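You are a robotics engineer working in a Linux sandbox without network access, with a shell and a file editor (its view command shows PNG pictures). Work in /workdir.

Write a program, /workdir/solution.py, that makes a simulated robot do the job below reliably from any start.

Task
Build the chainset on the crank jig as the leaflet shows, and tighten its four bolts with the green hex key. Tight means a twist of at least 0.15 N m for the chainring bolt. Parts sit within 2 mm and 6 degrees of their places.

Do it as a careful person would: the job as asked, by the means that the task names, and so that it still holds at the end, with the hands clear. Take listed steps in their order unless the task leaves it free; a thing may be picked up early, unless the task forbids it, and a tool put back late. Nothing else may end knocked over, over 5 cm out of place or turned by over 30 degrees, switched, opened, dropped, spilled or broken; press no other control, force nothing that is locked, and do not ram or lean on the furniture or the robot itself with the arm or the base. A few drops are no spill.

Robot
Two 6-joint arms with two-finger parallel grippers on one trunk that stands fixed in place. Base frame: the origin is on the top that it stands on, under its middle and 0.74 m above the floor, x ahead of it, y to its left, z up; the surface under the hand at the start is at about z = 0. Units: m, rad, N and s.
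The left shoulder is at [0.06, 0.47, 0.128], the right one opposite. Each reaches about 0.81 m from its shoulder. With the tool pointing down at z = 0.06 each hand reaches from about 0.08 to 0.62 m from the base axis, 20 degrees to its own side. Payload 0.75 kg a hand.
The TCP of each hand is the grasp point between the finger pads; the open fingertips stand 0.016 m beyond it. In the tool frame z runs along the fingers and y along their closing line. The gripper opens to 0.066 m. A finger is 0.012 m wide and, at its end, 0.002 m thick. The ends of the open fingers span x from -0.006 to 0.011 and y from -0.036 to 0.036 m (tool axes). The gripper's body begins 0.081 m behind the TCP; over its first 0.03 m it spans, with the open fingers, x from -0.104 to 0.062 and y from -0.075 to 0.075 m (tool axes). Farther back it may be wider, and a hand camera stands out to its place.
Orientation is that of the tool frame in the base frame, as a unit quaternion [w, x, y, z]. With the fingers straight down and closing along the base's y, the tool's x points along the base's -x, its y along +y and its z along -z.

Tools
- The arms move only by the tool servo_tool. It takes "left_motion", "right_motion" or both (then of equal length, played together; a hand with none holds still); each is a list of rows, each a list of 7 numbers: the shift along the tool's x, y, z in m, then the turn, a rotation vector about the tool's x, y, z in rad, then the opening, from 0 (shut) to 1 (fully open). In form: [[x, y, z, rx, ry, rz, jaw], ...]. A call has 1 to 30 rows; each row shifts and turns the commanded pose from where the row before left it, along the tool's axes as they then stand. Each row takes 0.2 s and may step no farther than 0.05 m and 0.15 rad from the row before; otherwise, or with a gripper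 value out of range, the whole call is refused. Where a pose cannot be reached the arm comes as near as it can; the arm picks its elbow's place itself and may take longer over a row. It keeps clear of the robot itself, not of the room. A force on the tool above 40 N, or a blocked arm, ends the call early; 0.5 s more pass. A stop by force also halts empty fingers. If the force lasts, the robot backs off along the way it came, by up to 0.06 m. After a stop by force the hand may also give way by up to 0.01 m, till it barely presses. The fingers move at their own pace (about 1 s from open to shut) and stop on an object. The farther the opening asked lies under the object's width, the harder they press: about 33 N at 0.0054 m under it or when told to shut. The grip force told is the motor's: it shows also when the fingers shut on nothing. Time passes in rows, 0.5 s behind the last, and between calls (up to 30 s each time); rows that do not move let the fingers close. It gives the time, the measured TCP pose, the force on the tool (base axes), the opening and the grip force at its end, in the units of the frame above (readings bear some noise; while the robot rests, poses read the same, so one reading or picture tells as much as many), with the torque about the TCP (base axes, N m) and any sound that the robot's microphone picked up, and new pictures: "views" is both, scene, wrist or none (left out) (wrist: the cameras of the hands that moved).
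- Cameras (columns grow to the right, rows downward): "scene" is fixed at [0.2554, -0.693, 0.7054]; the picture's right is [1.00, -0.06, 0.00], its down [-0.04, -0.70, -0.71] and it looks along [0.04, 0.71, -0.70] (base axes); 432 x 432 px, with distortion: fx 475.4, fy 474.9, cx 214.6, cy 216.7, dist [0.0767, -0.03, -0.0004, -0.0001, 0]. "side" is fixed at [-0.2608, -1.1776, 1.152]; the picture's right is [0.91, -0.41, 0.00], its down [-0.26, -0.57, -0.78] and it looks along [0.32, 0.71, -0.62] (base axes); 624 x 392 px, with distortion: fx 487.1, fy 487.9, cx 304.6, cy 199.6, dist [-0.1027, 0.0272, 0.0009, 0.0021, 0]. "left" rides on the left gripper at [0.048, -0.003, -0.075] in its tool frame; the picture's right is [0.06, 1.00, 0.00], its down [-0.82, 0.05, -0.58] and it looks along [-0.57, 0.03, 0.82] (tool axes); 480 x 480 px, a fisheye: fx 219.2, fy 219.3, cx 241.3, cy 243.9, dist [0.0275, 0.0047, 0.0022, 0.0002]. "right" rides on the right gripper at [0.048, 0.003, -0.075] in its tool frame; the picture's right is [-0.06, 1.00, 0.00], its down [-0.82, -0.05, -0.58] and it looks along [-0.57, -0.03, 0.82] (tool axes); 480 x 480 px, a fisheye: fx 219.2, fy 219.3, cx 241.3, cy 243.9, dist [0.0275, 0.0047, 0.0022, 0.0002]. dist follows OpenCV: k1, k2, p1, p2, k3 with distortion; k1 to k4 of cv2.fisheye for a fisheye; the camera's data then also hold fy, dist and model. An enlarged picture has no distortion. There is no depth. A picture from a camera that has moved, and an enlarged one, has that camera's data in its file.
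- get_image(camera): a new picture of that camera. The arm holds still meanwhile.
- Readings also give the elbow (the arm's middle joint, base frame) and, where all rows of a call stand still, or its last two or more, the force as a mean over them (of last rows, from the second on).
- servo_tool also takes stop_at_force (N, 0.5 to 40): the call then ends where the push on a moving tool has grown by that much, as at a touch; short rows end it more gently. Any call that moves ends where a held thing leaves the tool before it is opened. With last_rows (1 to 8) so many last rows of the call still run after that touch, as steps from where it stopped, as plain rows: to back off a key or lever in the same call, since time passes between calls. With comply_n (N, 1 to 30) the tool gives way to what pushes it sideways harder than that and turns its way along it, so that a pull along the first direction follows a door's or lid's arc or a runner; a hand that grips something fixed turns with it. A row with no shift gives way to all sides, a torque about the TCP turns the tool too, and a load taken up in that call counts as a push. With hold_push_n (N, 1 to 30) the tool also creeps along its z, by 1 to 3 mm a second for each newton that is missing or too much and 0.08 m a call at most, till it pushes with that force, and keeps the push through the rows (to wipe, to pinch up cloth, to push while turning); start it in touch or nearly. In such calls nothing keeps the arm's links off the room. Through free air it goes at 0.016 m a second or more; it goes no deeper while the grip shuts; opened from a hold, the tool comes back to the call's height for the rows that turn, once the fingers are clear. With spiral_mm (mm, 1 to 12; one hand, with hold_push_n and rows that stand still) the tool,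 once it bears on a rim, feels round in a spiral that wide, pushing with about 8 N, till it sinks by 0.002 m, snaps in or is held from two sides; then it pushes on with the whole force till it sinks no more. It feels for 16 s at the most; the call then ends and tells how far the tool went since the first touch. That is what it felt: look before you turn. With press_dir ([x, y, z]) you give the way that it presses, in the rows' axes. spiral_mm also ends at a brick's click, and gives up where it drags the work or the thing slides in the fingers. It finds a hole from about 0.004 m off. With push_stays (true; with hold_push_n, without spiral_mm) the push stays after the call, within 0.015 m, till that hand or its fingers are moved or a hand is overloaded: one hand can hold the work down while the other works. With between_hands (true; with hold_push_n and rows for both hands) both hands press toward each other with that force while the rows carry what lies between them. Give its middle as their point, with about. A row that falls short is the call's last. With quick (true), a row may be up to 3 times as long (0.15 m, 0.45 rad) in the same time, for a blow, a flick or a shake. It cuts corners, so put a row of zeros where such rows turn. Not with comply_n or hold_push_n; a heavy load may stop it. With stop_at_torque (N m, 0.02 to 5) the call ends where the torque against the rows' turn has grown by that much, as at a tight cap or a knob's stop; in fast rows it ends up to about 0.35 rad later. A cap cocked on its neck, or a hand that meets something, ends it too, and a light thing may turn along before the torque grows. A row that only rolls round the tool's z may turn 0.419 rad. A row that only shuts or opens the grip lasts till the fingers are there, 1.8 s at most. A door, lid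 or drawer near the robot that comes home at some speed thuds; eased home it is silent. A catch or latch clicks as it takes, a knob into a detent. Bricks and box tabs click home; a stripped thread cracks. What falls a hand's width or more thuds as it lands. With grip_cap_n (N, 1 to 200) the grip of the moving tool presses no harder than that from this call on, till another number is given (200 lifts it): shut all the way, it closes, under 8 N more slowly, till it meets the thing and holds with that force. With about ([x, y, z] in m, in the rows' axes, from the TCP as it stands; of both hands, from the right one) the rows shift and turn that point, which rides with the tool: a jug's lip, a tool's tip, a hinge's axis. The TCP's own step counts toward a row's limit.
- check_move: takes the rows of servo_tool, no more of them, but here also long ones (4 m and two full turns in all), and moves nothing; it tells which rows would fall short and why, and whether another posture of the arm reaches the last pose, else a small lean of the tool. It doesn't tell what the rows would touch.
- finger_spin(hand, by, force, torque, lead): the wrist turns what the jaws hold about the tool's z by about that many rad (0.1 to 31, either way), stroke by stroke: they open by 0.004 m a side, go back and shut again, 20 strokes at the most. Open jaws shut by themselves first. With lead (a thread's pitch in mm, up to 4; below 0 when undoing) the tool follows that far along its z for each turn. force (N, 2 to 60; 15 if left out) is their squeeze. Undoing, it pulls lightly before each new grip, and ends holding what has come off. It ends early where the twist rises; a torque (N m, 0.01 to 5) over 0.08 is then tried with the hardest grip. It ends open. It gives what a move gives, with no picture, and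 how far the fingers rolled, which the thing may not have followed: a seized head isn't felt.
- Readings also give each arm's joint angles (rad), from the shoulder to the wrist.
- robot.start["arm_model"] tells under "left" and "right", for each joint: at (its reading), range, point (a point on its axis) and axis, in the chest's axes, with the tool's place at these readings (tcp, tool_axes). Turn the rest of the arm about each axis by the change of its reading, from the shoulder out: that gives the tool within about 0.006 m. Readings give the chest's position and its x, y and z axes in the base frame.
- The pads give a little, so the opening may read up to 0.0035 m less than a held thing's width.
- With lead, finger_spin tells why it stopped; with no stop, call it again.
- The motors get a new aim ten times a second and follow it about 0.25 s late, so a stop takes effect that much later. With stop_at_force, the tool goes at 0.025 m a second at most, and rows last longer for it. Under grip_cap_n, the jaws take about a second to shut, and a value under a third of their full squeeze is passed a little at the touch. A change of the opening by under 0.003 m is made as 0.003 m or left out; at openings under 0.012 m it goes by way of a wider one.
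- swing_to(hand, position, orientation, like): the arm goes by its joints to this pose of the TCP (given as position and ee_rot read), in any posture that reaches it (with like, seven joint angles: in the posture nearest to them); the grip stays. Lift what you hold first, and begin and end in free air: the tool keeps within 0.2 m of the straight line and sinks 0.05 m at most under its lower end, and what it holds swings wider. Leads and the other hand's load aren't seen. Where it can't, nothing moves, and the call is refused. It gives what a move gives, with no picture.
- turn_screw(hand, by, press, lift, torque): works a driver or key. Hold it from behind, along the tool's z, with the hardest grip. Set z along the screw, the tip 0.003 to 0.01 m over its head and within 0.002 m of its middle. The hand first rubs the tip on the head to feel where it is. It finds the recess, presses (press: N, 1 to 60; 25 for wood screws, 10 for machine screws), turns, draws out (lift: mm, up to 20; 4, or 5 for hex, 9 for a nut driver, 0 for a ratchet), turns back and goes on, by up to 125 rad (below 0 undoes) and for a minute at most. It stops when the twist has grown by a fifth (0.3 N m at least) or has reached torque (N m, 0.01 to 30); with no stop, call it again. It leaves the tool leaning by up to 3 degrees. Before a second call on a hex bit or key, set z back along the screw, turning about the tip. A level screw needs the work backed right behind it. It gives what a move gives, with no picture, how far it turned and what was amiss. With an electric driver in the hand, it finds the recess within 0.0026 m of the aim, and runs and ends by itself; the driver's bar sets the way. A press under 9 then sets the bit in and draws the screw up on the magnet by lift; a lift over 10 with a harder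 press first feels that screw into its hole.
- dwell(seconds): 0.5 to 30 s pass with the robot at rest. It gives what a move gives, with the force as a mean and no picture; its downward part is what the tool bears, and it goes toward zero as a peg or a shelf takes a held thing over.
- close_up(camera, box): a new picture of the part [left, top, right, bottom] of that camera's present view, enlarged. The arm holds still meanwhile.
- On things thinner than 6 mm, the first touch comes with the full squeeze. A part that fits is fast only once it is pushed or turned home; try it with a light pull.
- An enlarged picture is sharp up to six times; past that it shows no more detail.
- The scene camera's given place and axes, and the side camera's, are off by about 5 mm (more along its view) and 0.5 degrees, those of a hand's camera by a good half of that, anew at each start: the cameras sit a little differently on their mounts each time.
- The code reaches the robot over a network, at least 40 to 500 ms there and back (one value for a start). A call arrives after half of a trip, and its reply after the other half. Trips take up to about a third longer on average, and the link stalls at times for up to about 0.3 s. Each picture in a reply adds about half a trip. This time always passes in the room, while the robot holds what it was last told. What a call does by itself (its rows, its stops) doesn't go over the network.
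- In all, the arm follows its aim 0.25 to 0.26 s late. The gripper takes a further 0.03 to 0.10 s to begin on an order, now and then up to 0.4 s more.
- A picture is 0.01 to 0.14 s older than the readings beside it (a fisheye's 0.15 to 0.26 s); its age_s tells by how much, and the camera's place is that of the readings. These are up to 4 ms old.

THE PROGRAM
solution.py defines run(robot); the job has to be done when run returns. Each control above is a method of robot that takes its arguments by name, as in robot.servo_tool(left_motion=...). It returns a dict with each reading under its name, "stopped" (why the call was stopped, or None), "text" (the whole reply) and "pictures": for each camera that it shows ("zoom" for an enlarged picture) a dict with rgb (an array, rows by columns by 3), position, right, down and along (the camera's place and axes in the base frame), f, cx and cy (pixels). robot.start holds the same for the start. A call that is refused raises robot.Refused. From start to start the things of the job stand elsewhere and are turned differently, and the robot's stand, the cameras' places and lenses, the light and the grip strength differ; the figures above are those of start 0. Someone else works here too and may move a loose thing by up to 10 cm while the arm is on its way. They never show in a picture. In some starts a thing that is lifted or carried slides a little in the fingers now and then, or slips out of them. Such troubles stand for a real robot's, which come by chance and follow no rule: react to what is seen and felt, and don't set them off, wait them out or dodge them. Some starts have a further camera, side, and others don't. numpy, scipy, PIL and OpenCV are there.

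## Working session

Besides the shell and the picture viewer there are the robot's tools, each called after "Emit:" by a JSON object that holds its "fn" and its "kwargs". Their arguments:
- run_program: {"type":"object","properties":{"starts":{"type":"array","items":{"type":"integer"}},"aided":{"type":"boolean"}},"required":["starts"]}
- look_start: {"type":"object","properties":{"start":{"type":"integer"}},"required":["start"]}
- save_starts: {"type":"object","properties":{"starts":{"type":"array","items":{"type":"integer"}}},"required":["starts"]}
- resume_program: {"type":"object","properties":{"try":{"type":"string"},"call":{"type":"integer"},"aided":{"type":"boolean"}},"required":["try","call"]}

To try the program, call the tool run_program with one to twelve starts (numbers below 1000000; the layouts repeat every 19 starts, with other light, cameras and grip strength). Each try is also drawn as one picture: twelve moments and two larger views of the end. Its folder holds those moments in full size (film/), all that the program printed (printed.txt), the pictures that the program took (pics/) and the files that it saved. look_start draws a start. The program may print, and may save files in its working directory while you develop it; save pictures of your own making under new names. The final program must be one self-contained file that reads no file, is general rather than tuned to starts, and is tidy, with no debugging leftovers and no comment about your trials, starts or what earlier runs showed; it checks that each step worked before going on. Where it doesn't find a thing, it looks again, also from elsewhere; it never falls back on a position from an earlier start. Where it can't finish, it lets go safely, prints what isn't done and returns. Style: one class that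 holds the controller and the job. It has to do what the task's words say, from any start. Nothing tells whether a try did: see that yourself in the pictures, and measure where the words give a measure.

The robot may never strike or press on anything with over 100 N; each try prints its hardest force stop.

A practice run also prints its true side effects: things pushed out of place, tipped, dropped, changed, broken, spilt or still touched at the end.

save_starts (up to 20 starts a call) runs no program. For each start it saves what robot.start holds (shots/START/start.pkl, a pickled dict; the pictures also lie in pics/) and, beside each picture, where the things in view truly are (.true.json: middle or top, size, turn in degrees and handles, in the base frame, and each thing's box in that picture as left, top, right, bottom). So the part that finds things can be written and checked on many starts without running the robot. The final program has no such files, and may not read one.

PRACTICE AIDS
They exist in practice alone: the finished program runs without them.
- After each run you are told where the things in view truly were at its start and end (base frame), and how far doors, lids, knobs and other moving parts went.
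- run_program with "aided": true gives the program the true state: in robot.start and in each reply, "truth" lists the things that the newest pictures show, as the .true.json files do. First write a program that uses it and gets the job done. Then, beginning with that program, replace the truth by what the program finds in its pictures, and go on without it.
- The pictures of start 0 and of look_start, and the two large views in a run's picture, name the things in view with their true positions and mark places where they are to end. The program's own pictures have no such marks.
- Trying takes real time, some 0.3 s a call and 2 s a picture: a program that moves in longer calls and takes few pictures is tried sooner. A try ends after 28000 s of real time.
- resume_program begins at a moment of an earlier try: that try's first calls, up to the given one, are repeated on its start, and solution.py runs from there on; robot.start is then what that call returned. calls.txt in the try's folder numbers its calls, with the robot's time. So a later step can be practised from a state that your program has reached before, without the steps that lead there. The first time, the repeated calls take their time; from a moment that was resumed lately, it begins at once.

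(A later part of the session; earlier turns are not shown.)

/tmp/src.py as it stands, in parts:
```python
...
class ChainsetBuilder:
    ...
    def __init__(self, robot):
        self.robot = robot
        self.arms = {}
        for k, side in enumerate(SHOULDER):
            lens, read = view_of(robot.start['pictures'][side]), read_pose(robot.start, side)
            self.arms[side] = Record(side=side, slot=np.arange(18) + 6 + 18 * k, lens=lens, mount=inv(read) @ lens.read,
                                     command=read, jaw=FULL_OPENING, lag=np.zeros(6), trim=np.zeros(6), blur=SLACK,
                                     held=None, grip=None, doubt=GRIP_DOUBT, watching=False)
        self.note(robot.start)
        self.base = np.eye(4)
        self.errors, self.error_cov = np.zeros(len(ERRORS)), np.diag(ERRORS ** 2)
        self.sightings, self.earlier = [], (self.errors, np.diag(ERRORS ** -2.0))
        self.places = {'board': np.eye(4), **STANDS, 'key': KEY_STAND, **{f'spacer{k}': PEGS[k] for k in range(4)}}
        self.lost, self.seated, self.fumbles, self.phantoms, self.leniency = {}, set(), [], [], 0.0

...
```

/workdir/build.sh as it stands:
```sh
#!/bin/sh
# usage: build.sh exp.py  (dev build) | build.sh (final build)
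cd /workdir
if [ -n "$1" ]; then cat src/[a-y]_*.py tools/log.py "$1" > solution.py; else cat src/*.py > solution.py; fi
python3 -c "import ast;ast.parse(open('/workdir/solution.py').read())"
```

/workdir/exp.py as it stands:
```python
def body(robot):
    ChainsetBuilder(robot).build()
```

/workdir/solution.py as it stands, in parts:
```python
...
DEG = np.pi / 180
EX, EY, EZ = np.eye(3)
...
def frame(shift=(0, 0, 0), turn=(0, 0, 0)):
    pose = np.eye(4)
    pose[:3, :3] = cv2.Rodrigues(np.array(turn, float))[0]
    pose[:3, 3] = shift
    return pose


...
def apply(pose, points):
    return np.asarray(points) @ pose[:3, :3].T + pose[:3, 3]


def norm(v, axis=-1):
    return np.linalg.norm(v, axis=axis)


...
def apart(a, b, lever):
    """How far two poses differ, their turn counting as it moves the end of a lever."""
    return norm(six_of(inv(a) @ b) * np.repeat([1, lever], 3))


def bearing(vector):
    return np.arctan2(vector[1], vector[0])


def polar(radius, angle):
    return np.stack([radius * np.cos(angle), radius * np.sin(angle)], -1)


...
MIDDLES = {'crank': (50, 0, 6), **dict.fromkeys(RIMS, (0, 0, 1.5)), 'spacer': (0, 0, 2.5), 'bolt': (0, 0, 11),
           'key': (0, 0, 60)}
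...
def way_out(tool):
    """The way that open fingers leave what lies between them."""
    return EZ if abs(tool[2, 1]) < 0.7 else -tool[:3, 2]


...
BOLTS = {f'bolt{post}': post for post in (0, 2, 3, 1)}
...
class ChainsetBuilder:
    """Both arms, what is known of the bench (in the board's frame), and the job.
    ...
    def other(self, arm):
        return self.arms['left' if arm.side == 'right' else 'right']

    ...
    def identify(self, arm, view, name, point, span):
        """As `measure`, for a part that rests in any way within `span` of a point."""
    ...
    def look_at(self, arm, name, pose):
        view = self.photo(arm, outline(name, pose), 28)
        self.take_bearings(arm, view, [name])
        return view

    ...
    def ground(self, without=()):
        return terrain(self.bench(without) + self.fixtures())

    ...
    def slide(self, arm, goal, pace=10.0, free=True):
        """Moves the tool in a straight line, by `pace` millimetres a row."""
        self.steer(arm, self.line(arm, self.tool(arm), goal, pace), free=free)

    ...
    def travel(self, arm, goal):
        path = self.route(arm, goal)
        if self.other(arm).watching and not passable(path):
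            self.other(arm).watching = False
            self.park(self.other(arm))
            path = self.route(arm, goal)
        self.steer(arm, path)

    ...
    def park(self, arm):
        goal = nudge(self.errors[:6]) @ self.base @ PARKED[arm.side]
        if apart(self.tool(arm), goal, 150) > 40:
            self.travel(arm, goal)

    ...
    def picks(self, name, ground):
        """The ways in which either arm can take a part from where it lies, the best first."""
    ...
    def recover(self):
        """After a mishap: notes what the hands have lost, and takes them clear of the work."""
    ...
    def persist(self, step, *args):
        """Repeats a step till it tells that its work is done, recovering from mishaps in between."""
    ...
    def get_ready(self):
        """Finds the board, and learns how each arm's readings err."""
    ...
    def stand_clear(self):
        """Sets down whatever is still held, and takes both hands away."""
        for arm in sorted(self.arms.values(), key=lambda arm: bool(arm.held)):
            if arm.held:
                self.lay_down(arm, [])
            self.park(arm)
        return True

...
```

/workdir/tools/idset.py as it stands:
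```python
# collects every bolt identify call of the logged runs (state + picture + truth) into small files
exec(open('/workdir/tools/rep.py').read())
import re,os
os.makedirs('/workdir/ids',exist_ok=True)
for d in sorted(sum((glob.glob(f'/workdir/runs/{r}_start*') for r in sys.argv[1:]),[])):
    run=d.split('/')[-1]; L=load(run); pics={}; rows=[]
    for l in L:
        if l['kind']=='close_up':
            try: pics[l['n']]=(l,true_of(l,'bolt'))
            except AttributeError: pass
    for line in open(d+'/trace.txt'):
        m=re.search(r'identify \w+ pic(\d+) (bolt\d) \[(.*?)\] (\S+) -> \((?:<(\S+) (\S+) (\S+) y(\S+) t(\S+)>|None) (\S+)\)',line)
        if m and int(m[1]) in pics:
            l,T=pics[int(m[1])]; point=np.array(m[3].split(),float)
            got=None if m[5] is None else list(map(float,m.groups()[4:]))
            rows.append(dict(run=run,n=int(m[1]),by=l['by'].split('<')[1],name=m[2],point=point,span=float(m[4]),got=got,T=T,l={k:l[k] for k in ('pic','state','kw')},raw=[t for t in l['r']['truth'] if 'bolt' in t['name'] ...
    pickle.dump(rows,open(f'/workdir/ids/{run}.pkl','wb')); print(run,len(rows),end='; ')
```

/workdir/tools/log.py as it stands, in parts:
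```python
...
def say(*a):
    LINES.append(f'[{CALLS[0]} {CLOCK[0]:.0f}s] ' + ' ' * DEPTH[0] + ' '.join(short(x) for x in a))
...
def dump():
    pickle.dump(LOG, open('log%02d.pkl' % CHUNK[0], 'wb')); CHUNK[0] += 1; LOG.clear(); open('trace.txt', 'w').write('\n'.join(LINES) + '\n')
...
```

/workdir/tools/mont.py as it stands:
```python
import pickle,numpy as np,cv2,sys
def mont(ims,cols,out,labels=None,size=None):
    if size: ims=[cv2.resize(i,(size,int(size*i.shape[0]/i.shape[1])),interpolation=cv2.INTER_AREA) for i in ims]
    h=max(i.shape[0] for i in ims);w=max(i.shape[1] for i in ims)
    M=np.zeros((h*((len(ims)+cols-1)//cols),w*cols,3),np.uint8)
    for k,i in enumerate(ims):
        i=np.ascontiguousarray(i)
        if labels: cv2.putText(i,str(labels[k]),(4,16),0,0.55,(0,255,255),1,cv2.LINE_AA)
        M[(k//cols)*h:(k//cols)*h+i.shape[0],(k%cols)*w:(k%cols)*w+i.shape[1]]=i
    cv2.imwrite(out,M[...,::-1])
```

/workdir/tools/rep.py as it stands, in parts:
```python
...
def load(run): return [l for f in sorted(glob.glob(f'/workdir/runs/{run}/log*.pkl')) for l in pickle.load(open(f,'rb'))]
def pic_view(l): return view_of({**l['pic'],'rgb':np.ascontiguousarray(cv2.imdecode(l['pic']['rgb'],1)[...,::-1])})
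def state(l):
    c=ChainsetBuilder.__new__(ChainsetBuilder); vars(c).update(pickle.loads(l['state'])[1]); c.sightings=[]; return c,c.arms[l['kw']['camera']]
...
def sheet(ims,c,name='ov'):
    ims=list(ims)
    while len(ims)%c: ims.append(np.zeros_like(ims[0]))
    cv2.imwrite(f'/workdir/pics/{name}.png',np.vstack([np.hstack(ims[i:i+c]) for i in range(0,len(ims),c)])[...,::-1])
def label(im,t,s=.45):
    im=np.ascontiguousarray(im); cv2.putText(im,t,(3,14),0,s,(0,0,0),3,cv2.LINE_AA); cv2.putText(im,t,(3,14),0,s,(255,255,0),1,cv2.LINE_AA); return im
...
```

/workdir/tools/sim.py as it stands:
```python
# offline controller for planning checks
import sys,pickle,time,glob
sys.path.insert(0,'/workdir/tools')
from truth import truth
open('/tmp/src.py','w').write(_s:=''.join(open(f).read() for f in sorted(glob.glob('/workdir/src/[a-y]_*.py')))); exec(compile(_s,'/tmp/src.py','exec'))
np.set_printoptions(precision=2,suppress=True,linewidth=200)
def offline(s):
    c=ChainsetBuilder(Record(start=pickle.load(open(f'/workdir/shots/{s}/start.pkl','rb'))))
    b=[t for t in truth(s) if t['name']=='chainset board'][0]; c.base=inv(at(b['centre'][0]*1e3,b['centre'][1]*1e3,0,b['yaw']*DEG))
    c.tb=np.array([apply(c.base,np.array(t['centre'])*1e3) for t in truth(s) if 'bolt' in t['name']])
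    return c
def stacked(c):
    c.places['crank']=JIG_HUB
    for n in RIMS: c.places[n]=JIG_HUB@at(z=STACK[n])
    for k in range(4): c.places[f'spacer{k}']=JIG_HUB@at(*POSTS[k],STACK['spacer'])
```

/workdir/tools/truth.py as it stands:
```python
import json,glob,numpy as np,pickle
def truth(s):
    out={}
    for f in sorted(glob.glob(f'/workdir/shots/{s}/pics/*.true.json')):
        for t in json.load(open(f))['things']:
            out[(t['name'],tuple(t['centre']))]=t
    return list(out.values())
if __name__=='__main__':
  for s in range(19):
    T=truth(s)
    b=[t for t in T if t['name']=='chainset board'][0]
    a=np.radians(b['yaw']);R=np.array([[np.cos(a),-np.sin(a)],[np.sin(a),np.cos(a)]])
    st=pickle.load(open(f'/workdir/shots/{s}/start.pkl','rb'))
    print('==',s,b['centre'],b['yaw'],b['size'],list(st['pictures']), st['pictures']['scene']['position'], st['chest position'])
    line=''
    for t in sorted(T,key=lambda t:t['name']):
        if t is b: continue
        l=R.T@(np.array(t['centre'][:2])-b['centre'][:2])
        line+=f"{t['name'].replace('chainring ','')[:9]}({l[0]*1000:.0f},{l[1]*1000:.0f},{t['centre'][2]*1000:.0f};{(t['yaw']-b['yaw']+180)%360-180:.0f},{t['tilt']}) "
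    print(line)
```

```bash
cd /workdir && cat > tools/exp_ids.py <<'E'
def body(robot):
    c=ChainsetBuilder(robot); c.get_ready(); c.persist(c.find_bolts)
    for name in BOLTS:
        if name not in c.places: continue
        pose=c.places[name]; chosen=[]
        for p in c.picks(name,c.ground([name])):
            if p.cost<6 and all(apart(p.tool,q.tool,30)>17 for q in chosen): chosen.append(p)
        for p in chosen[:5]:
            try:
                c.park(c.other(p.arm)); p.arm.jaw=30
                c.travel(p.arm,frame(42*way_out(p.tool))@p.tool)
                for back,span,jaw in ((16,7.5,23),(42,3,30)):
                    c.identify(p.arm,c.look_at(p.arm,name,pose),name,apply(pose,MIDDLES['bolt']),span)
                    p.arm.jaw=jaw; c.slide(p.arm,frame(back*way_out(p.tool))@p.tool)
            except RuntimeError as e:
                say('MISHAP',e); c.recover()
    c.stand_clear()
E
cp tools/exp_ids.py exp.py; ./build.sh exp.py
```

```text
(no output)
```

Emit:
{"fn": "run_program", "kwargs": {"starts": [102,105,67,80,103,104,109,111,71,72,74,78], "aided": true}}

```text
start 102: the program ran to its end; ended at 369 s after 152 calls; force stops 0; side effects: none; picture: runs/036_start102/film.png
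truly, at the start (base frame, m): crank arm middle [0.48, -0.009, 0.037], turned -96.0 degrees; chain guard middle [0.479, 0.254, 0.028], turned -96.0 degrees; big chainring middle [0.429, -0.234, 0.026], turned -96.0 degrees; small chainring middle [0.31, 0.233, 0.026], turned -96.0 degrees; chainring spacer middle [0.296, -0.188, 0.023], turned -96.0 degrees; chainring spacer middle [0.292, -0.224, 0.023], turned -96.0 degrees; chainring spacer middle [0.288, -0.26, 0.023], turned -96.0 degrees; chainring spacer middle [0.284, -0.296, 0.023], turned -96.0 degrees; chainring bolt middle [0.388, -0.097, 0.018], turned -151.0 degrees; chainring bolt middle [0.212, -0.09, 0.018], turned 95.0 degrees; chainring bolt middle [0.314, -0.379, 0.006], turned -171.0 degrees; chainring bolt middle [0.372, -0.013, 0.018], turned -161.0 degrees; hex key middle [0.331, -0.343, 0.064], turned -6.0 degrees; crank jig middle [0.301, -0.033, 0.032], turned -96.0 degrees; chainset board middle [0.38, -0.002, 0.024], turned -96.0 degrees; chainset leaflet middle [0.66, -0.036, 0.133], turned -96.0 degrees
truly, at the end (base frame, m): crank arm middle [0.48, -0.009, 0.037], turned -96.0 degrees; chain guard middle [0.479, 0.254, 0.028], turned -96.0 degrees; big chainring middle [0.429, -0.234, 0.026], turned -96.0 degrees; small chainring middle [0.31, 0.233, 0.026], turned -96.0 degrees; chainring spacer middle [0.296, -0.188, 0.023], turned -96.0 degrees; chainring spacer middle [0.292, -0.224, 0.023], turned -96.0 degrees; chainring spacer middle [0.288, -0.26, 0.023], turned -96.0 degrees; chainring spacer middle [0.284, -0.296, 0.023], turned -96.0 degrees; chainring bolt middle [0.388, -0.097, 0.018], turned -151.0 degrees; chainring bolt middle [0.212, -0.09, 0.018], turned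 95.0 degrees; chainring bolt middle [0.314, -0.379, 0.006], turned -171.0 degrees; chainring bolt middle [0.372, -0.013, 0.018], turned -161.0 degrees; hex key middle [0.331, -0.343, 0.064], turned -6.0 degrees; scrap tray middle [0.389, -0.717, 0.013], turned -96.0 degrees; crank jig middle [0.301, -0.033, 0.032], turned -96.0 degrees
real 515 cpu 80 mishaps 0

start 105: the program ran to its end; ended at 388 s after 167 calls; force stops 0; side effects: none; picture: runs/036_start105/film.png
truly, at the start (base frame, m): crank arm middle [0.401, 0.035, 0.037], turned -93.0 degrees; chain guard middle [0.386, 0.298, 0.028], turned -93.0 degrees; big chainring middle [0.364, -0.192, 0.026], turned -93.0 degrees; small chainring middle [0.218, 0.267, 0.026], turned -93.0 degrees; chainring spacer middle [0.228, -0.154, 0.023], turned -93.0 degrees; chainring spacer middle [0.226, -0.19, 0.023], turned -93.0 degrees; chainring spacer middle [0.224, -0.226, 0.023], turned -93.0 degrees; chainring spacer middle [0.222, -0.262, 0.023], turned -93.0 degrees; chainring bolt middle [0.114, -0.337, 0.007], turned 72.0 degrees; chainring bolt middle [0.043, -0.32, 0.006], turned -129.0 degrees; chainring bolt middle [0.297, -0.085, 0.018], turned 102.0 degrees; chainring bolt middle [0.298, -0.048, 0.018], turned 131.0 degrees; hex key middle [0.272, -0.307, 0.064], turned -3.0 degrees; chainset board middle [0.301, 0.037, 0.024], turned -93.0 degrees; crank jig middle [0.224, 0.001, 0.032], turned -93.0 degrees; chainset leaflet middle [0.58, -0.017, 0.133], turned -94.0 degrees
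truly, at the end (base frame, m): crank arm middle [0.401, 0.035, 0.037], turned -93.0 degrees; chain guard middle [0.386, 0.298, 0.028], turned -93.0 degrees; big chainring middle [0.364, -0.192, 0.026], turned -93.0 degrees; small chainring middle [0.218, 0.267, 0.026], turned -93.0 degrees; chainring spacer middle [0.228, -0.154, 0.023], turned -93.0 degrees; chainring spacer middle [0.226, -0.19, 0.023], turned -93.0 degrees; chainring spacer middle [0.224, -0.226, 0.023], turned -93.0 degrees; chainring spacer middle [0.222, -0.262, 0.023], turned -93.0 degrees; chainring bolt middle [0.114, -0.337, 0.007], turned 72.0 degrees; chainring bolt middle [0.043, -0.32, 0.006], turned -129.0 degrees; chainring bolt middle [0.297, -0.085, 0.018], turned 102.0 degrees; chainring bolt middle [0.298, -0.048, 0.018], turned 131.0 degrees; hex key middle [0.272, -0.307, 0.064], turned -3.0 degrees; scrap tray middle [0.352, -0.677, 0.013], turned -93.0 degrees; chainset board middle [0.301, 0.037, 0.024], turned -93.0 degrees; rusty bearing middle [0.331, -0.781, 0.024], turned 87.0 degrees
real 545 cpu 83 mishaps 0

start 67: the program ran to its end; ended at 445 s after 194 calls; force stops 0; side effects: none; picture: runs/036_start67/film.png
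truly, at the start (base frame, m): crank arm middle [0.401, 0.035, 0.037], turned -93.0 degrees; chain guard middle [0.386, 0.298, 0.028], turned -93.0 degrees; big chainring middle [0.364, -0.192, 0.026], turned -93.0 degrees; small chainring middle [0.218, 0.267, 0.026], turned -93.0 degrees; chainring spacer middle [0.228, -0.154, 0.023], turned -93.0 degrees; chainring spacer middle [0.226, -0.19, 0.023], turned -93.0 degrees; chainring spacer middle [0.224, -0.226, 0.023], turned -93.0 degrees; chainring spacer middle [0.222, -0.262, 0.023], turned -93.0 degrees; chainring bolt middle [0.114, -0.337, 0.007], turned 72.0 degrees; chainring bolt middle [0.043, -0.32, 0.006], turned -129.0 degrees; chainring bolt middle [0.297, -0.085, 0.018], turned 102.0 degrees; chainring bolt middle [0.298, -0.048, 0.018], turned 131.0 degrees; hex key middle [0.272, -0.307, 0.064], turned -3.0 degrees; crank jig middle [0.224, 0.001, 0.032], turned -93.0 degrees; chainset board middle [0.301, 0.037, 0.024], turned -93.0 degrees; chainset leaflet middle [0.58, -0.017, 0.133], turned -94.0 degrees
truly, at the end (base frame, m): crank arm middle [0.401, 0.035, 0.037], turned -93.0 degrees; chain guard middle [0.386, 0.298, 0.028], turned -93.0 degrees; big chainring middle [0.364, -0.192, 0.026], turned -93.0 degrees; small chainring middle [0.218, 0.267, 0.026], turned -93.0 degrees; chainring spacer middle [0.228, -0.154, 0.023], turned -93.0 degrees; chainring spacer middle [0.226, -0.19, 0.023], turned -93.0 degrees; chainring spacer middle [0.224, -0.226, 0.023], turned -93.0 degrees; chainring spacer middle [0.222, -0.262, 0.023], turned -93.0 degrees; chainring bolt middle [0.114, -0.337, 0.007], turned 72.0 degrees; chainring bolt middle [0.043, -0.32, 0.006], turned -129.0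 degrees; chainring bolt middle [0.297, -0.085, 0.018], turned 102.0 degrees; chainring bolt middle [0.298, -0.048, 0.018], turned 131.0 degrees; hex key middle [0.272, -0.307, 0.064], turned -3.0 degrees; scrap tray middle [0.352, -0.677, 0.013], turned -93.0 degrees; chainset board middle [0.301, 0.037, 0.024], turned -93.0 degrees; rusty bearing middle [0.331, -0.781, 0.024], turned 87.0 degrees
real 625 cpu 108 mishaps 1

start 80: the program ran to its end; ended at 355 s after 149 calls; force stops 0; side effects: none; picture: runs/036_start80/film.png
truly, at the start (base frame, m): crank arm middle [0.454, -0.022, 0.037], turned -95.0 degrees; chain guard middle [0.444, 0.241, 0.028], turned -95.0 degrees; big chainring middle [0.411, -0.248, 0.026], turned -95.0 degrees; small chainring middle [0.276, 0.214, 0.026], turned -95.0 degrees; chainring spacer middle [0.276, -0.207, 0.023], turned -95.0 degrees; chainring spacer middle [0.274, -0.243, 0.023], turned -95.0 degrees; chainring spacer middle [0.271, -0.279, 0.023], turned -95.0 degrees; chainring spacer middle [0.268, -0.315, 0.023], turned -95.0 degrees; chainring bolt middle [0.183, -0.237, 0.018], turned 174.0 degrees; chainring bolt middle [0.277, -0.401, 0.007], turned -52.0 degrees; chainring bolt middle [0.234, -0.325, 0.018], turned 87.0 degrees; chainring bolt middle [0.323, -0.401, 0.007], turned 63.0 degrees; hex key middle [0.316, -0.361, 0.064], turned -5.0 degrees; chainset board middle [0.354, -0.017, 0.024], turned -95.0 degrees; crank jig middle [0.276, -0.051, 0.032], turned -95.0 degrees; chainset leaflet middle [0.636, -0.034, 0.133], turned -93.0 degrees
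truly, at the end (base frame, m): crank arm middle [0.454, -0.022, 0.037], turned -95.0 degrees; chain guard middle [0.444, 0.241, 0.028], turned -95.0 degrees; big chainring middle [0.411, -0.248, 0.026], turned -95.0 degrees; small chainring middle [0.276, 0.214, 0.026], turned -95.0 degrees; chainring spacer middle [0.276, -0.207, 0.023], turned -95.0 degrees; chainring spacer middle [0.274, -0.243, 0.023], turned -95.0 degrees; chainring spacer middle [0.271, -0.279, 0.023], turned -95.0 degrees; chainring spacer middle [0.268, -0.315, 0.023], turned -95.0 degrees; chainring bolt middle [0.183, -0.237, 0.018], turned 174.0 degrees; chainring bolt middle [0.277, -0.401, 0.007], turned -52.0 degrees; chainring bolt middle [0.234, -0.325, 0.018], turned 87.0 degrees; chainring bolt middle [0.323, -0.401, 0.007], turned 63.0 degrees; hex key middle [0.316, -0.361, 0.064], turned -5.0 degrees; scrap tray middle [0.387, -0.732, 0.013], turned -95.0 degrees; crank jig middle [0.276, -0.051, 0.032], turned -95.0 degrees; chainset board middle [0.354, -0.017, 0.024], turned -95.0 degrees
real 496 cpu 71 mishaps 0

start 103: the program ran to its end; ended at 434 s after 153 calls; force stops 0; side effects: none; picture: runs/036_start103/film.png
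truly, at the start (base frame, m): crank arm middle [0.431, 0.018, 0.037], turned -91.0 degrees; chain guard middle [0.405, 0.279, 0.028], turned -91.0 degrees; big chainring middle [0.402, -0.211, 0.026], turned -91.0 degrees; small chainring middle [0.239, 0.242, 0.026], turned -91.0 degrees; chainring spacer middle [0.266, -0.178, 0.023], turned -91.0 degrees; chainring spacer middle [0.265, -0.214, 0.023], turned -91.0 degrees; chainring spacer middle [0.264, -0.25, 0.023], turned -91.0 degrees; chainring spacer middle [0.264, -0.286, 0.023], turned -91.0 degrees; chainring bolt middle [0.289, -0.365, 0.007], turned -14.0 degrees; chainring bolt middle [0.211, -0.331, 0.018], turned 136.0 degrees; chainring bolt middle [0.179, -0.074, 0.018], turned 166.0 degrees; chainring bolt middle [0.156, -0.194, 0.007], turned -124.0 degrees; hex key middle [0.315, -0.329, 0.064], turned -1.0 degrees; crank jig middle [0.255, -0.023, 0.032], turned -91.0 degrees; chainset board middle [0.331, 0.016, 0.024], turned -91.0 degrees; chainset leaflet middle [0.608, 0.023, 0.133], turned -90.0 degrees
truly, at the end (base frame, m): crank arm middle [0.431, 0.018, 0.037], turned -91.0 degrees; chain guard middle [0.405, 0.279, 0.028], turned -91.0 degrees; big chainring middle [0.402, -0.211, 0.026], turned -91.0 degrees; small chainring middle [0.239, 0.242, 0.026], turned -91.0 degrees; chainring spacer middle [0.266, -0.178, 0.023], turned -91.0 degrees; chainring spacer middle [0.265, -0.214, 0.023], turned -91.0 degrees; chainring spacer middle [0.264, -0.25, 0.023], turned -91.0 degrees; chainring spacer middle [0.264, -0.286, 0.023], turned -91.0 degrees; chainring bolt middle [0.289, -0.365, 0.007], turned -14.0 degrees; chainring bolt middle [0.211, -0.331, 0.018], turned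 136.0 degrees; chainring bolt middle [0.179, -0.074, 0.018], turned 166.0 degrees; chainring bolt middle [0.156, -0.194, 0.007], turned -124.0 degrees; hex key middle [0.315, -0.329, 0.064], turned -1.0 degrees; scrap tray middle [0.409, -0.696, 0.013], turned -91.0 degrees; chainset board middle [0.331, 0.016, 0.024], turned -91.0 degrees; crank jig middle [0.255, -0.023, 0.032], turned -91.0 degrees
real 539 cpu 79 mishaps 0

start 104: the program ran to its end; ended at 376 s after 167 calls; force stops 0; side effects: none; picture: runs/036_start104/film.png
truly, at the start (base frame, m): crank arm middle [0.457, 0.134, 0.037], turned -85.0 degrees; chain guard middle [0.403, 0.391, 0.028], turned -85.0 degrees; big chainring middle [0.454, -0.097, 0.026], turned -85.0 degrees; small chainring middle [0.242, 0.335, 0.026], turned -85.0 degrees; chainring spacer middle [0.315, -0.08, 0.023], turned -85.0 degrees; chainring spacer middle [0.318, -0.115, 0.023], turned -85.0 degrees; chainring spacer middle [0.322, -0.151, 0.023], turned -85.0 degrees; chainring spacer middle [0.325, -0.187, 0.023], turned -85.0 degrees; chainring bolt middle [0.398, 0.154, 0.018], turned -99.0 degrees; chainring bolt middle [0.181, 0.147, 0.007], turned -102.0 degrees; chainring bolt middle [0.208, 0.07, 0.018], turned -179.0 degrees; chainring bolt middle [0.204, -0.181, 0.006], turned -162.0 degrees; crank jig middle [0.287, 0.073, 0.032], turned -85.0 degrees; chainset board middle [0.358, 0.12, 0.024], turned -85.0 degrees; hex key middle [0.381, -0.224, 0.064], turned 5.0 degrees; chainset leaflet middle [0.637, 0.222, 0.133], turned -84.0 degrees
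truly, at the end (base frame, m): crank arm middle [0.457, 0.134, 0.037], turned -85.0 degrees; chain guard middle [0.403, 0.391, 0.028], turned -85.0 degrees; big chainring middle [0.454, -0.097, 0.026], turned -85.0 degrees; small chainring middle [0.242, 0.335, 0.026], turned -85.0 degrees; chainring spacer middle [0.315, -0.08, 0.023], turned -85.0 degrees; chainring spacer middle [0.318, -0.115, 0.023], turned -85.0 degrees; chainring spacer middle [0.322, -0.151, 0.023], turned -85.0 degrees; chainring spacer middle [0.325, -0.187, 0.023], turned -85.0 degrees; chainring bolt middle [0.398, 0.154, 0.018], turned -99.0 degrees; chainring bolt middle [0.181, 0.147, 0.007], turned -102.0 degrees; chainring bolt middle [0.208, 0.07, 0.018], turned -179.0 degrees; chainring bolt middle [0.204, -0.181, 0.006], turned -162.0 degrees; hex key middle [0.381, -0.224, 0.064], turned 5.0 degrees; chainset leaflet middle [0.637, 0.222, 0.133], turned -84.0 degrees; scrap tray middle [0.515, -0.578, 0.013], turned -85.0 degrees; chainset board middle [0.358, 0.12, 0.024], turned -85.0 degrees
real 521 cpu 81 mishaps 0

start 109: the program ran to its end; ended at 412 s after 190 calls; force stops 0; side effects: none; picture: runs/036_start109/film.png
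truly, at the start (base frame, m): crank arm middle [0.456, 0.016, 0.037], turned -89.0 degrees; chain guard middle [0.422, 0.277, 0.028], turned -89.0 degrees; big chainring middle [0.435, -0.213, 0.026], turned -89.0 degrees; small chainring middle [0.257, 0.234, 0.026], turned -89.0 degrees; chainring spacer middle [0.298, -0.185, 0.023], turned -89.0 degrees; chainring spacer middle [0.298, -0.221, 0.023], turned -89.0 degrees; chainring spacer middle [0.299, -0.257, 0.023], turned -89.0 degrees; chainring spacer middle [0.299, -0.293, 0.023], turned -89.0 degrees; chainring bolt middle [0.327, 0.126, 0.018], turned -157.0 degrees; chainring bolt middle [0.156, -0.384, 0.006], turned 70.0 degrees; chainring bolt middle [0.354, 0.003, 0.018], turned -148.0 degrees; chainring bolt middle [0.336, -0.199, 0.018], turned 105.0 degrees; hex key middle [0.352, -0.334, 0.064], turned 1.0 degrees; crank jig middle [0.282, -0.03, 0.032], turned -89.0 degrees; chainset board middle [0.356, 0.011, 0.024], turned -89.0 degrees; chainset leaflet middle [0.642, 0.006, 0.133], turned -89.0 degrees
truly, at the end (base frame, m): crank arm middle [0.456, 0.016, 0.037], turned -89.0 degrees; chain guard middle [0.422, 0.277, 0.028], turned -89.0 degrees; big chainring middle [0.435, -0.213, 0.026], turned -89.0 degrees; small chainring middle [0.257, 0.234, 0.026], turned -89.0 degrees; chainring spacer middle [0.298, -0.185, 0.023], turned -89.0 degrees; chainring spacer middle [0.298, -0.221, 0.023], turned -89.0 degrees; chainring spacer middle [0.299, -0.257, 0.023], turned -89.0 degrees; chainring spacer middle [0.299, -0.293, 0.023], turned -89.0 degrees; chainring bolt middle [0.37, 0.153, 0.018], turned -149.0 degrees; chainring bolt middle [0.156, -0.384, 0.006], turned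 70.0 degrees; chainring bolt middle [0.354, 0.003, 0.018], turned -148.0 degrees; chainring bolt middle [0.336, -0.199, 0.018], turned 105.0 degrees; hex key middle [0.352, -0.334, 0.064], turned 1.0 degrees; scrap tray middle [0.458, -0.698, 0.013], turned -89.0 degrees; crank jig middle [0.282, -0.03, 0.032], turned -89.0 degrees; chainset board middle [0.356, 0.011, 0.024], turned -89.0 degrees
real 608 cpu 105 mishaps 0

start 111: the program ran to its end; ended at 371 s after 169 calls; force stops 0; side effects: none; picture: runs/036_start111/film.png
truly, at the start (base frame, m): crank arm middle [0.445, 0.009, 0.037], turned -92.0 degrees; chain guard middle [0.424, 0.271, 0.028], turned -92.0 degrees; big chainring middle [0.411, -0.219, 0.026], turned -92.0 degrees; small chainring middle [0.257, 0.237, 0.026], turned -92.0 degrees; chainring spacer middle [0.275, -0.184, 0.023], turned -92.0 degrees; chainring spacer middle [0.274, -0.22, 0.023], turned -92.0 degrees; chainring spacer middle [0.273, -0.256, 0.023], turned -92.0 degrees; chainring spacer middle [0.271, -0.292, 0.023], turned -92.0 degrees; chainring bolt middle [0.118, -0.147, 0.006], turned 165.0 degrees; chainring bolt middle [0.335, 0.034, 0.018], turned 95.0 degrees; chainring bolt middle [0.309, -0.374, 0.009], turned 120.0 degrees; chainring bolt middle [0.224, -0.328, 0.018], turned 136.0 degrees; crank jig middle [0.268, -0.028, 0.032], turned -92.0 degrees; chainset board middle [0.345, 0.009, 0.024], turned -92.0 degrees; hex key middle [0.322, -0.336, 0.064], turned -2.0 degrees; chainset leaflet middle [0.625, 0.021, 0.133], turned -94.0 degrees
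truly, at the end (base frame, m): crank arm middle [0.445, 0.009, 0.037], turned -92.0 degrees; chain guard middle [0.424, 0.271, 0.028], turned -92.0 degrees; big chainring middle [0.411, -0.219, 0.026], turned -92.0 degrees; small chainring middle [0.257, 0.237, 0.026], turned -92.0 degrees; chainring spacer middle [0.275, -0.184, 0.023], turned -92.0 degrees; chainring spacer middle [0.274, -0.22, 0.023], turned -92.0 degrees; chainring spacer middle [0.273, -0.256, 0.023], turned -92.0 degrees; chainring spacer middle [0.271, -0.292, 0.023], turned -92.0 degrees; chainring bolt middle [0.118, -0.147, 0.006], turned 165.0 degrees; chainring bolt middle [0.335, 0.034, 0.018], turned 95.0 degrees; chainring bolt middle [0.309, -0.374, 0.009], turned 120.0 degrees; chainring bolt middle [0.224, -0.328, 0.018], turned 136.0 degrees; hex key middle [0.322, -0.336, 0.064], turned -2.0 degrees; scrap tray middle [0.408, -0.704, 0.013], turned -92.0 degrees; crank jig middle [0.268, -0.028, 0.032], turned -92.0 degrees; chainset board middle [0.345, 0.009, 0.024], turned -92.0 degrees
real 531 cpu 78 mishaps 0

start 71: the program ran to its end; ended at 342 s after 143 calls; force stops 0; side effects: none; picture: runs/036_start71/film.png
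truly, at the start (base frame, m): crank arm middle [0.456, 0.016, 0.037], turned -89.0 degrees; chain guard middle [0.422, 0.277, 0.028], turned -89.0 degrees; big chainring middle [0.435, -0.213, 0.026], turned -89.0 degrees; small chainring middle [0.257, 0.234, 0.026], turned -89.0 degrees; chainring spacer middle [0.298, -0.185, 0.023], turned -89.0 degrees; chainring spacer middle [0.298, -0.221, 0.023], turned -89.0 degrees; chainring spacer middle [0.299, -0.257, 0.023], turned -89.0 degrees; chainring spacer middle [0.299, -0.293, 0.023], turned -89.0 degrees; chainring bolt middle [0.327, 0.126, 0.018], turned -157.0 degrees; chainring bolt middle [0.156, -0.384, 0.006], turned 70.0 degrees; chainring bolt middle [0.354, 0.003, 0.018], turned -148.0 degrees; chainring bolt middle [0.336, -0.199, 0.018], turned 105.0 degrees; hex key middle [0.352, -0.334, 0.064], turned 1.0 degrees; chainset board middle [0.356, 0.011, 0.024], turned -89.0 degrees; crank jig middle [0.282, -0.03, 0.032], turned -89.0 degrees; chainset leaflet middle [0.642, 0.006, 0.133], turned -89.0 degrees
truly, at the end (base frame, m): crank arm middle [0.456, 0.016, 0.037], turned -89.0 degrees; chain guard middle [0.422, 0.277, 0.028], turned -89.0 degrees; big chainring middle [0.435, -0.213, 0.026], turned -89.0 degrees; small chainring middle [0.257, 0.234, 0.026], turned -89.0 degrees; chainring spacer middle [0.298, -0.185, 0.023], turned -89.0 degrees; chainring spacer middle [0.298, -0.221, 0.023], turned -89.0 degrees; chainring spacer middle [0.299, -0.257, 0.023], turned -89.0 degrees; chainring spacer middle [0.299, -0.293, 0.023], turned -89.0 degrees; chainring bolt middle [0.327, 0.126, 0.018], turned -157.0 degrees; chainring bolt middle [0.156, -0.384, 0.006], turned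 70.0 degrees; chainring bolt middle [0.354, 0.003, 0.018], turned -148.0 degrees; chainring bolt middle [0.336, -0.199, 0.018], turned 105.0 degrees; hex key middle [0.352, -0.334, 0.064], turned 1.0 degrees; scrap tray middle [0.458, -0.698, 0.013], turned -89.0 degrees; crank jig middle [0.282, -0.03, 0.032], turned -89.0 degrees; chainset board middle [0.356, 0.011, 0.024], turned -89.0 degrees
real 506 cpu 73 mishaps 0

start 72: the program ran to its end; ended at 384 s after 153 calls; force stops 0; side effects: none; picture: runs/036_start72/film.png
truly, at the start (base frame, m): crank arm middle [0.396, -0.003, 0.037], turned -87.0 degrees; chain guard middle [0.352, 0.256, 0.028], turned -87.0 degrees; big chainring middle [0.383, -0.233, 0.026], turned -87.0 degrees; small chainring middle [0.189, 0.207, 0.026], turned -87.0 degrees; chainring spacer middle [0.245, -0.211, 0.023], turned -87.0 degrees; chainring spacer middle [0.247, -0.246, 0.023], turned -87.0 degrees; chainring spacer middle [0.248, -0.282, 0.023], turned -87.0 degrees; chainring spacer middle [0.25, -0.318, 0.023], turned -87.0 degrees; chainring bolt middle [0.162, -0.185, 0.018], turned 55.0 degrees; chainring bolt middle [0.136, 0.063, 0.018], turned 23.0 degrees; chainring bolt middle [0.203, -0.23, 0.018], turned 39.0 degrees; chainring bolt middle [0.155, -0.128, 0.018], turned 64.0 degrees; crank jig middle [0.224, -0.056, 0.032], turned -87.0 degrees; chainset board middle [0.296, -0.013, 0.024], turned -87.0 degrees; hex key middle [0.304, -0.358, 0.064], turned 3.0 degrees; chainset leaflet middle [0.578, -0.008, 0.133], turned -89.0 degrees
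truly, at the end (base frame, m): crank arm middle [0.396, -0.003, 0.037], turned -87.0 degrees; chain guard middle [0.352, 0.256, 0.028], turned -87.0 degrees; big chainring middle [0.383, -0.233, 0.026], turned -87.0 degrees; small chainring middle [0.189, 0.207, 0.026], turned -87.0 degrees; chainring spacer middle [0.245, -0.211, 0.023], turned -87.0 degrees; chainring spacer middle [0.247, -0.246, 0.023], turned -87.0 degrees; chainring spacer middle [0.248, -0.282, 0.023], turned -87.0 degrees; chainring spacer middle [0.25, -0.318, 0.023], turned -87.0 degrees; chainring bolt middle [0.162, -0.185, 0.018], turned 55.0 degrees; chainring bolt middle [0.136, 0.063, 0.018], turned 23.0 degrees; chainring bolt middle [0.203, -0.23, 0.018], turned 39.0 degrees; chainring bolt middle [0.155, -0.128, 0.018], turned 64.0 degrees; hex key middle [0.304, -0.358, 0.064], turned 3.0 degrees; scrap tray middle [0.423, -0.717, 0.013], turned -87.0 degrees; crank jig middle [0.224, -0.056, 0.032], turned -87.0 degrees; chainset board middle [0.296, -0.013, 0.024], turned -87.0 degrees
real 527 cpu 79 mishaps 0

start 74: the program ran to its end; ended at 401 s after 156 calls; force stops 0; side effects: none; picture: runs/036_start74/film.png
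truly, at the start (base frame, m): crank arm middle [0.461, 0.0, 0.037], turned -96.0 degrees; chain guard middle [0.46, 0.262, 0.028], turned -96.0 degrees; big chainring middle [0.411, -0.225, 0.026], turned -96.0 degrees; small chainring middle [0.291, 0.241, 0.026], turned -96.0 degrees; chainring spacer middle [0.278, -0.18, 0.023], turned -96.0 degrees; chainring spacer middle [0.274, -0.216, 0.023], turned -96.0 degrees; chainring spacer middle [0.27, -0.251, 0.023], turned -96.0 degrees; chainring spacer middle [0.266, -0.287, 0.023], turned -96.0 degrees; chainring bolt middle [0.254, -0.345, 0.018], turned 134.0 degrees; chainring bolt middle [0.14, -0.047, 0.006], turned 81.0 degrees; chainring bolt middle [0.161, -0.356, 0.007], turned -128.0 degrees; chainring bolt middle [0.298, -0.26, 0.018], turned -160.0 degrees; hex key middle [0.313, -0.335, 0.064], turned -6.0 degrees; crank jig middle [0.282, -0.024, 0.032], turned -96.0 degrees; chainset board middle [0.361, 0.007, 0.024], turned -96.0 degrees; chainset leaflet middle [0.643, -0.018, 0.133], turned -95.0 degrees
truly, at the end (base frame, m): crank arm middle [0.461, 0.0, 0.037], turned -96.0 degrees; chain guard middle [0.46, 0.262, 0.028], turned -96.0 degrees; big chainring middle [0.411, -0.225, 0.026], turned -96.0 degrees; small chainring middle [0.291, 0.241, 0.026], turned -96.0 degrees; chainring spacer middle [0.278, -0.18, 0.023], turned -96.0 degrees; chainring spacer middle [0.274, -0.216, 0.023], turned -96.0 degrees; chainring spacer middle [0.27, -0.251, 0.023], turned -96.0 degrees; chainring spacer middle [0.266, -0.287, 0.023], turned -96.0 degrees; chainring bolt middle [0.254, -0.345, 0.018], turned 134.0 degrees; chainring bolt middle [0.14, -0.047, 0.006], turned 81.0 degrees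; chainring bolt middle [0.161, -0.356, 0.007], turned -128.0 degrees; chainring bolt middle [0.298, -0.26, 0.018], turned -160.0 degrees; hex key middle [0.313, -0.335, 0.064], turned -6.0 degrees; scrap tray middle [0.371, -0.709, 0.013], turned -96.0 degrees; crank jig middle [0.282, -0.024, 0.032], turned -96.0 degrees; chainset board middle [0.361, 0.007, 0.024], turned -96.0 degrees
real 531 cpu 77 mishaps 0

start 78: the program ran to its end; ended at 328 s after 130 calls; force stops 0; side effects: none; picture: runs/036_start78/film.png
truly, at the start (base frame, m): crank arm middle [0.414, -0.035, 0.037], turned -96.0 degrees; chain guard middle [0.409, 0.228, 0.028], turned -96.0 degrees; big chainring middle [0.367, -0.261, 0.026], turned -96.0 degrees; small chainring middle [0.24, 0.204, 0.026], turned -96.0 degrees; chainring spacer middle [0.234, -0.217, 0.023], turned -96.0 degrees; chainring spacer middle [0.23, -0.253, 0.023], turned -96.0 degrees; chainring spacer middle [0.227, -0.289, 0.023], turned -96.0 degrees; chainring spacer middle [0.223, -0.325, 0.023], turned -96.0 degrees; chainring bolt middle [0.107, -0.266, 0.006], turned 172.0 degrees; chainring bolt middle [0.338, -0.146, 0.018], turned 64.0 degrees; chainring bolt middle [0.164, -0.349, 0.018], turned 155.0 degrees; chainring bolt middle [0.122, -0.158, 0.006], turned -151.0 degrees; chainset board middle [0.314, -0.029, 0.024], turned -96.0 degrees; hex key middle [0.271, -0.372, 0.064], turned -6.0 degrees; crank jig middle [0.236, -0.062, 0.032], turned -96.0 degrees; chainset leaflet middle [0.593, -0.056, 0.133], turned -96.0 degrees
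truly, at the end (base frame, m): crank arm middle [0.414, -0.035, 0.037], turned -96.0 degrees; chain guard middle [0.409, 0.228, 0.028], turned -96.0 degrees; big chainring middle [0.367, -0.261, 0.026], turned -96.0 degrees; small chainring middle [0.24, 0.204, 0.026], turned -96.0 degrees; chainring spacer middle [0.234, -0.217, 0.023], turned -96.0 degrees; chainring spacer middle [0.23, -0.253, 0.023], turned -96.0 degrees; chainring spacer middle [0.227, -0.289, 0.023], turned -96.0 degrees; chainring spacer middle [0.223, -0.325, 0.023], turned -96.0 degrees; chainring bolt middle [0.107, -0.266, 0.006], turned 172.0 degrees; chainring bolt middle [0.338, -0.146, 0.018], turned 64.0 degrees; chainring bolt middle [0.164, -0.349, 0.018], turned 155.0 degrees; chainring bolt middle [0.1, -0.09, 0.006], turned 63.0 degrees; hex key middle [0.271, -0.372, 0.064], turned -6.0 degrees; scrap tray middle [0.335, -0.745, 0.013], turned -96.0 degrees; crank jig middle [0.236, -0.062, 0.032], turned -96.0 degrees; chainset board middle [0.314, -0.029, 0.024], turned -96.0 degrees
real 461 cpu 60 mishaps 0
```

```bash
cd /workdir && cp keep/solution_v1.py solution.py; export OMP_NUM_THREADS=1; python3 tools/idset.py 036; cat > tools/idlab.py <<'E'
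exec(open('/workdir/tools/rep.py').read())
import collections
def axis_of(g): return np.array([np.sin(g[4]*DEG)*np.cos(g[3]*DEG),np.sin(g[4]*DEG)*np.sin(g[3]*DEG),np.cos(g[4]*DEG)])
def all_rows():
    R=[r for f in sorted(glob.glob('/workdir/ids/0*.pkl')) for r in pickle.load(open(f,'rb'))]
    votes=collections.defaultdict(list)
    for r in R:
        r['t']=None; r['far']=True
        if r['T']:
            t=min(r['T'],key=lambda t:norm(t[0]-r['point'])); d=norm((t[0]-r['point'])[:2]); r['far']=d>45
            if d<r['span']+8 and t[0][2]<40:
                r['t']=t; r['key']=(int(r['run'].split('start')[1])%19,*np.round(t[0]/4),round(t[1]/10),t[2]//10)
                if r['got']:
                    a=axis_of(r['got'])
                    if norm(r['got'][:3]+9*a-t[0])<5 and abs(r['got'][4]-t[2])<25: votes[r['key']].append((a,r['got'][5]))
    for r in R:
        if r['t']:
            t=r['t']; V=votes[r['key']]
            if t[2]>160: r['axis']=-EZ
            elif V:
                a=max(V,key=lambda v:sum(s**4 for b,s in V if b@v[0]>.95))[0]
                y=bearing(sum(b for b,s in V if b@a>.95)); r['axis']=np.r_[polar(np.sin(t[2]*DEG),y),np.cos(t[2]*DEG)]
            else: r['t']=None
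    return R
def verdict(r,centre,a):
    e=norm(centre-r['t'][0]); d=np.arccos(np.clip(a@r['axis'],-1,1))/DEG
    return 'ok' if e<7 and d<8 else 'tilt' if e<7 and d<28 else 'shift' if d<28 else 'wrong'
E
cat > /tmp/a.py <<'E'
exec(open('/workdir/tools/idlab.py').read())
R=all_rows(); C=collections.Counter(); ims=[]
for r in R:
    if r['t']:
        v=verdict(r,r['got'][:3]+9*axis_of(r['got']),axis_of(r['got'])) if r['got'] else 'none'
        C[r['by'],v]+=1
        if v not in('ok','tilt') and r['by']!='suspects':
            print(r['run'],r['n'],r['by'],v,r['got'],r['t'][0].round(),r['t'][2],round(bearing(r['axis'])/DEG))
            if v!='shift': ims.append(label(cv2.resize(pic_view(r['l']).rgb,(256,256),interpolation=cv2.INTER_AREA),f"{r['run']} {r['n']}"))
print(sorted(C.items())); sheet(ims,5)
E
python3 /tmp/a.py | cut -c1-330
```

```text
036_start102 56; 036_start103 56; 036_start104 61; 036_start105 64; 036_start109 81; 036_start111 62; 036_start67 83; 036_start71 52; 036_start72 56; 036_start74 58; 036_start78 44; 036_start80 52; 031_start10 545 search shift [376.5, -170.4, 9.4, -15.0, 88.8, 0.48] [ 383. -180.    7.] 90 -16
031_start10 547 look_at shift [375.1, -168.4, 10.6, -15.0, 88.9, 0.5] [ 383. -180.    7.] 90 -16
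031_start10 549 look_at wrong [402.1, -175.2, 6.7, 164.0, 90.5, 0.48] [ 383. -180.    7.] 90 -16
031_start10 554 look_at shift [373.8, -168.2, 4.9, -17.0, 97.0, 0.41] [ 383. -180.    7.] 90 -16
031_start10 559 look_at wrong [401.8, -177.3, 8.8, 164.0, 91.4, 0.5] [ 383. -180.    7.] 90 -16
031_start10 564 look_at shift [374.1, -168.9, 3.8, -14.0, 93.3, 0.39] [ 383. -180.    7.] 90 -16
031_start40 543 look_at shift [139.3, -2.5, 16.6, 79.0, 70.0, 0.54] [142.  -2.  18.] 71 79
031_start40 545 look_at shift [139.7, -3.0, 16.5, 79.0, 69.8, 0.51] [142.  -2.  18.] 71 79
031_start55 327 look_at shift [79.1, -199.9, 7.6, -93.0, 90.2, 0.5] [  81. -219.    6.] 90 -92
031_start55 332 look_at shift [79.0, -200.0, 8.0, -93.0, 90.6, 0.52] [  81. -219.    6.] 90 -92
031_start55 334 look_at shift [79.4, -200.0, 6.8, -93.0, 90.4, 0.48] [  81. -219.    6.] 90 -92
031_start55 964 search shift [393.6, -157.8, 9.8, 148.0, 88.6, 0.54] [ 386. -166.    7.] 90 147
031_start55 966 look_at shift [394.8, -159.8, 9.2, 147.0, 91.4, 0.53] [ 386. -166.    7.] 90 147
034_start4 29 search wrong [375.2, -59.7, 9.9, 43.0, 89.3, 0.48] [388. -44.   7.] 90 -138
036_start102 120 look_at wrong [373.7, -24.5, 3.5, 11.0, 72.8, 0.35] [382. -26.   6.] 89 -167
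036_start102 122 look_at wrong [369.4, -24.5, 1.0, 9.0, 68.2, 0.37] [382. -26.   6.] 89 -167
036_start103 122 look_at wrong [201.2, -163.3, 1.1, -36.0, 66.3, 0.49] [ 213. -171.    7.] 90 148
036_start104 68 look_at wrong [266.4, -185.1, 6.9, 13.0, 90.2, 0.55] [ 286. -180.    6.] 90 -167
036_start67 162 look_at wrong [400.4, -170.2, 7.2, 165.0, 92.5, 0.5] [ 383. -167.    7.] 90 -15
036_start71 128 look_at wrong [-128.9, -32.6, 13.0, 21.0, 69.2, 0.54] [-115.  -27.   18.] 90 -159
[(('look_at', 'ok'), 785), (('look_at', 'shift'), 9), (('look_at', 'tilt'), 11), (('look_at', 'wrong'), 8), (('search', 'ok'), 269), (('search', 'shift'), 2), (('search', 'tilt'), 2), (('search', 'wrong'), 1), (('suspects', 'ok'), 274), (('suspects', 'shift'), 3), (('suspects', 'tilt'), 3), (('suspects', 'wrong'), 6)]
```

View /workdir/pics/ov.png

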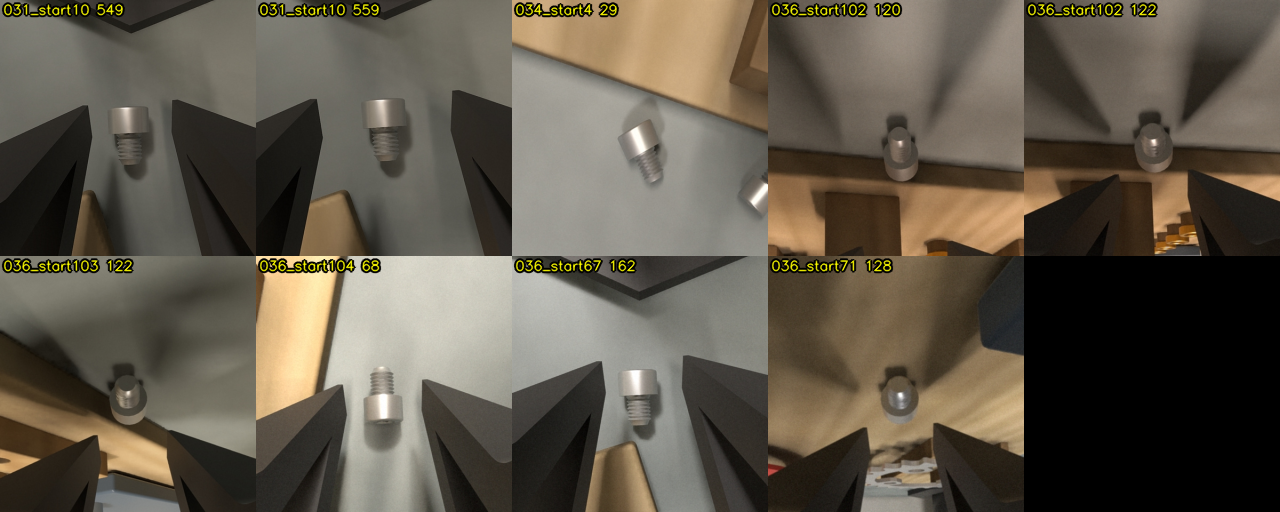

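```bash
cd /workdir && cat tools/sim.py | head -20; cat > tools/idcand.py <<'E'
exec(open('/workdir/tools/idlab.py').read())
R=all_rows(); part=int(sys.argv[1]); out=[]
_sweep=sweep; _measure=ChainsetBuilder.measure
for k,r in enumerate(R):
    if k%2!=part or not r['got'] or (not r['t'] and (not r['far'] or r['got'][5]<.27)): continue
    c,arm=state(r['l']); c.phantoms=[]; view=pic_view(r['l']); S={}; cands=[]
    if not hasattr(c,'leniency'): c.leniency=0
    def sweep(*a):
        o=_sweep(*a); S.update({id(p):s for s,p in o}); S.setdefault('keep',[]).append(o); return o
    def measure(self,arm,view,name,pose,spread):
        p,f=_measure(self,arm,view,name,pose,spread); cands.append((p,S[id(pose)],f)); return p,f
    ChainsetBuilder.measure=measure
    try: c.identify(arm,view,r['name'],r['point'],r['span'])
    except Exception as e: print(r['run'],r['n'],repr(e)); continue
    out.append((r['run'],r['n'],cands))
pickle.dump(out,open(f'/workdir/ids/cand{part}.pkl','wb')); print(len(out))
E
export OMP_NUM_THREADS=1; mkdir -p ids/old; mv ids/029* ids/031* ids/old/; mv ids/old/031_start10.pkl ids/; (timeout 560 python3 tools/idcand.py 0 & timeout 560 python3 tools/idcand.py 1; wait) 2>&1 | tail
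```

```text
# offline controller for planning checks
import sys,pickle,time,glob
sys.path.insert(0,'/workdir/tools')
from truth import truth
open('/tmp/src.py','w').write(_s:=''.join(open(f).read() for f in sorted(glob.glob('/workdir/src/[a-y]_*.py')))); exec(compile(_s,'/tmp/src.py','exec'))
np.set_printoptions(precision=2,suppress=True,linewidth=200)
def offline(s):
    c=ChainsetBuilder(Record(start=pickle.load(open(f'/workdir/shots/{s}/start.pkl','rb'))))
    b=[t for t in truth(s) if t['name']=='chainset board'][0]; c.base=inv(at(b['centre'][0]*1e3,b['centre'][1]*1e3,0,b['yaw']*DEG))
    c.tb=np.array([apply(c.base,np.array(t['centre'])*1e3) for t in truth(s) if 'bolt' in t['name']])
    return c
def stacked(c):
    c.places['crank']=JIG_HUB
    for n in RIMS: c.places[n]=JIG_HUB@at(z=STACK[n])
    for k in range(4): c.places[f'spacer{k}']=JIG_HUB@at(*POSTS[k],STACK['spacer'])
031_start10 404 ValueError('operands could not be broadcast together with shapes (3,) (3,4) ')
031_start10 487 ValueError('operands could not be broadcast together with shapes (3,) (3,4) ')
031_start10 501 ValueError('operands could not be broadcast together with shapes (3,) (3,4) ')
031_start10 513 ValueError('operands could not be broadcast together with shapes (3,) (3,4) ')
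031_start10 525 ValueError('operands could not be broadcast together with shapes (3,) (3,4) ')
031_start10 539 ValueError('operands could not be broadcast together with shapes (3,) (3,4) ')
031_start10 547 ValueError('operands could not be broadcast together with shapes (3,) (3,4) ')
031_start10 554 ValueError('operands could not be broadcast together with shapes (3,) (3,4) ')
031_start10 564 ValueError('operands could not be broadcast together with shapes (3,) (3,4) ')
511
```

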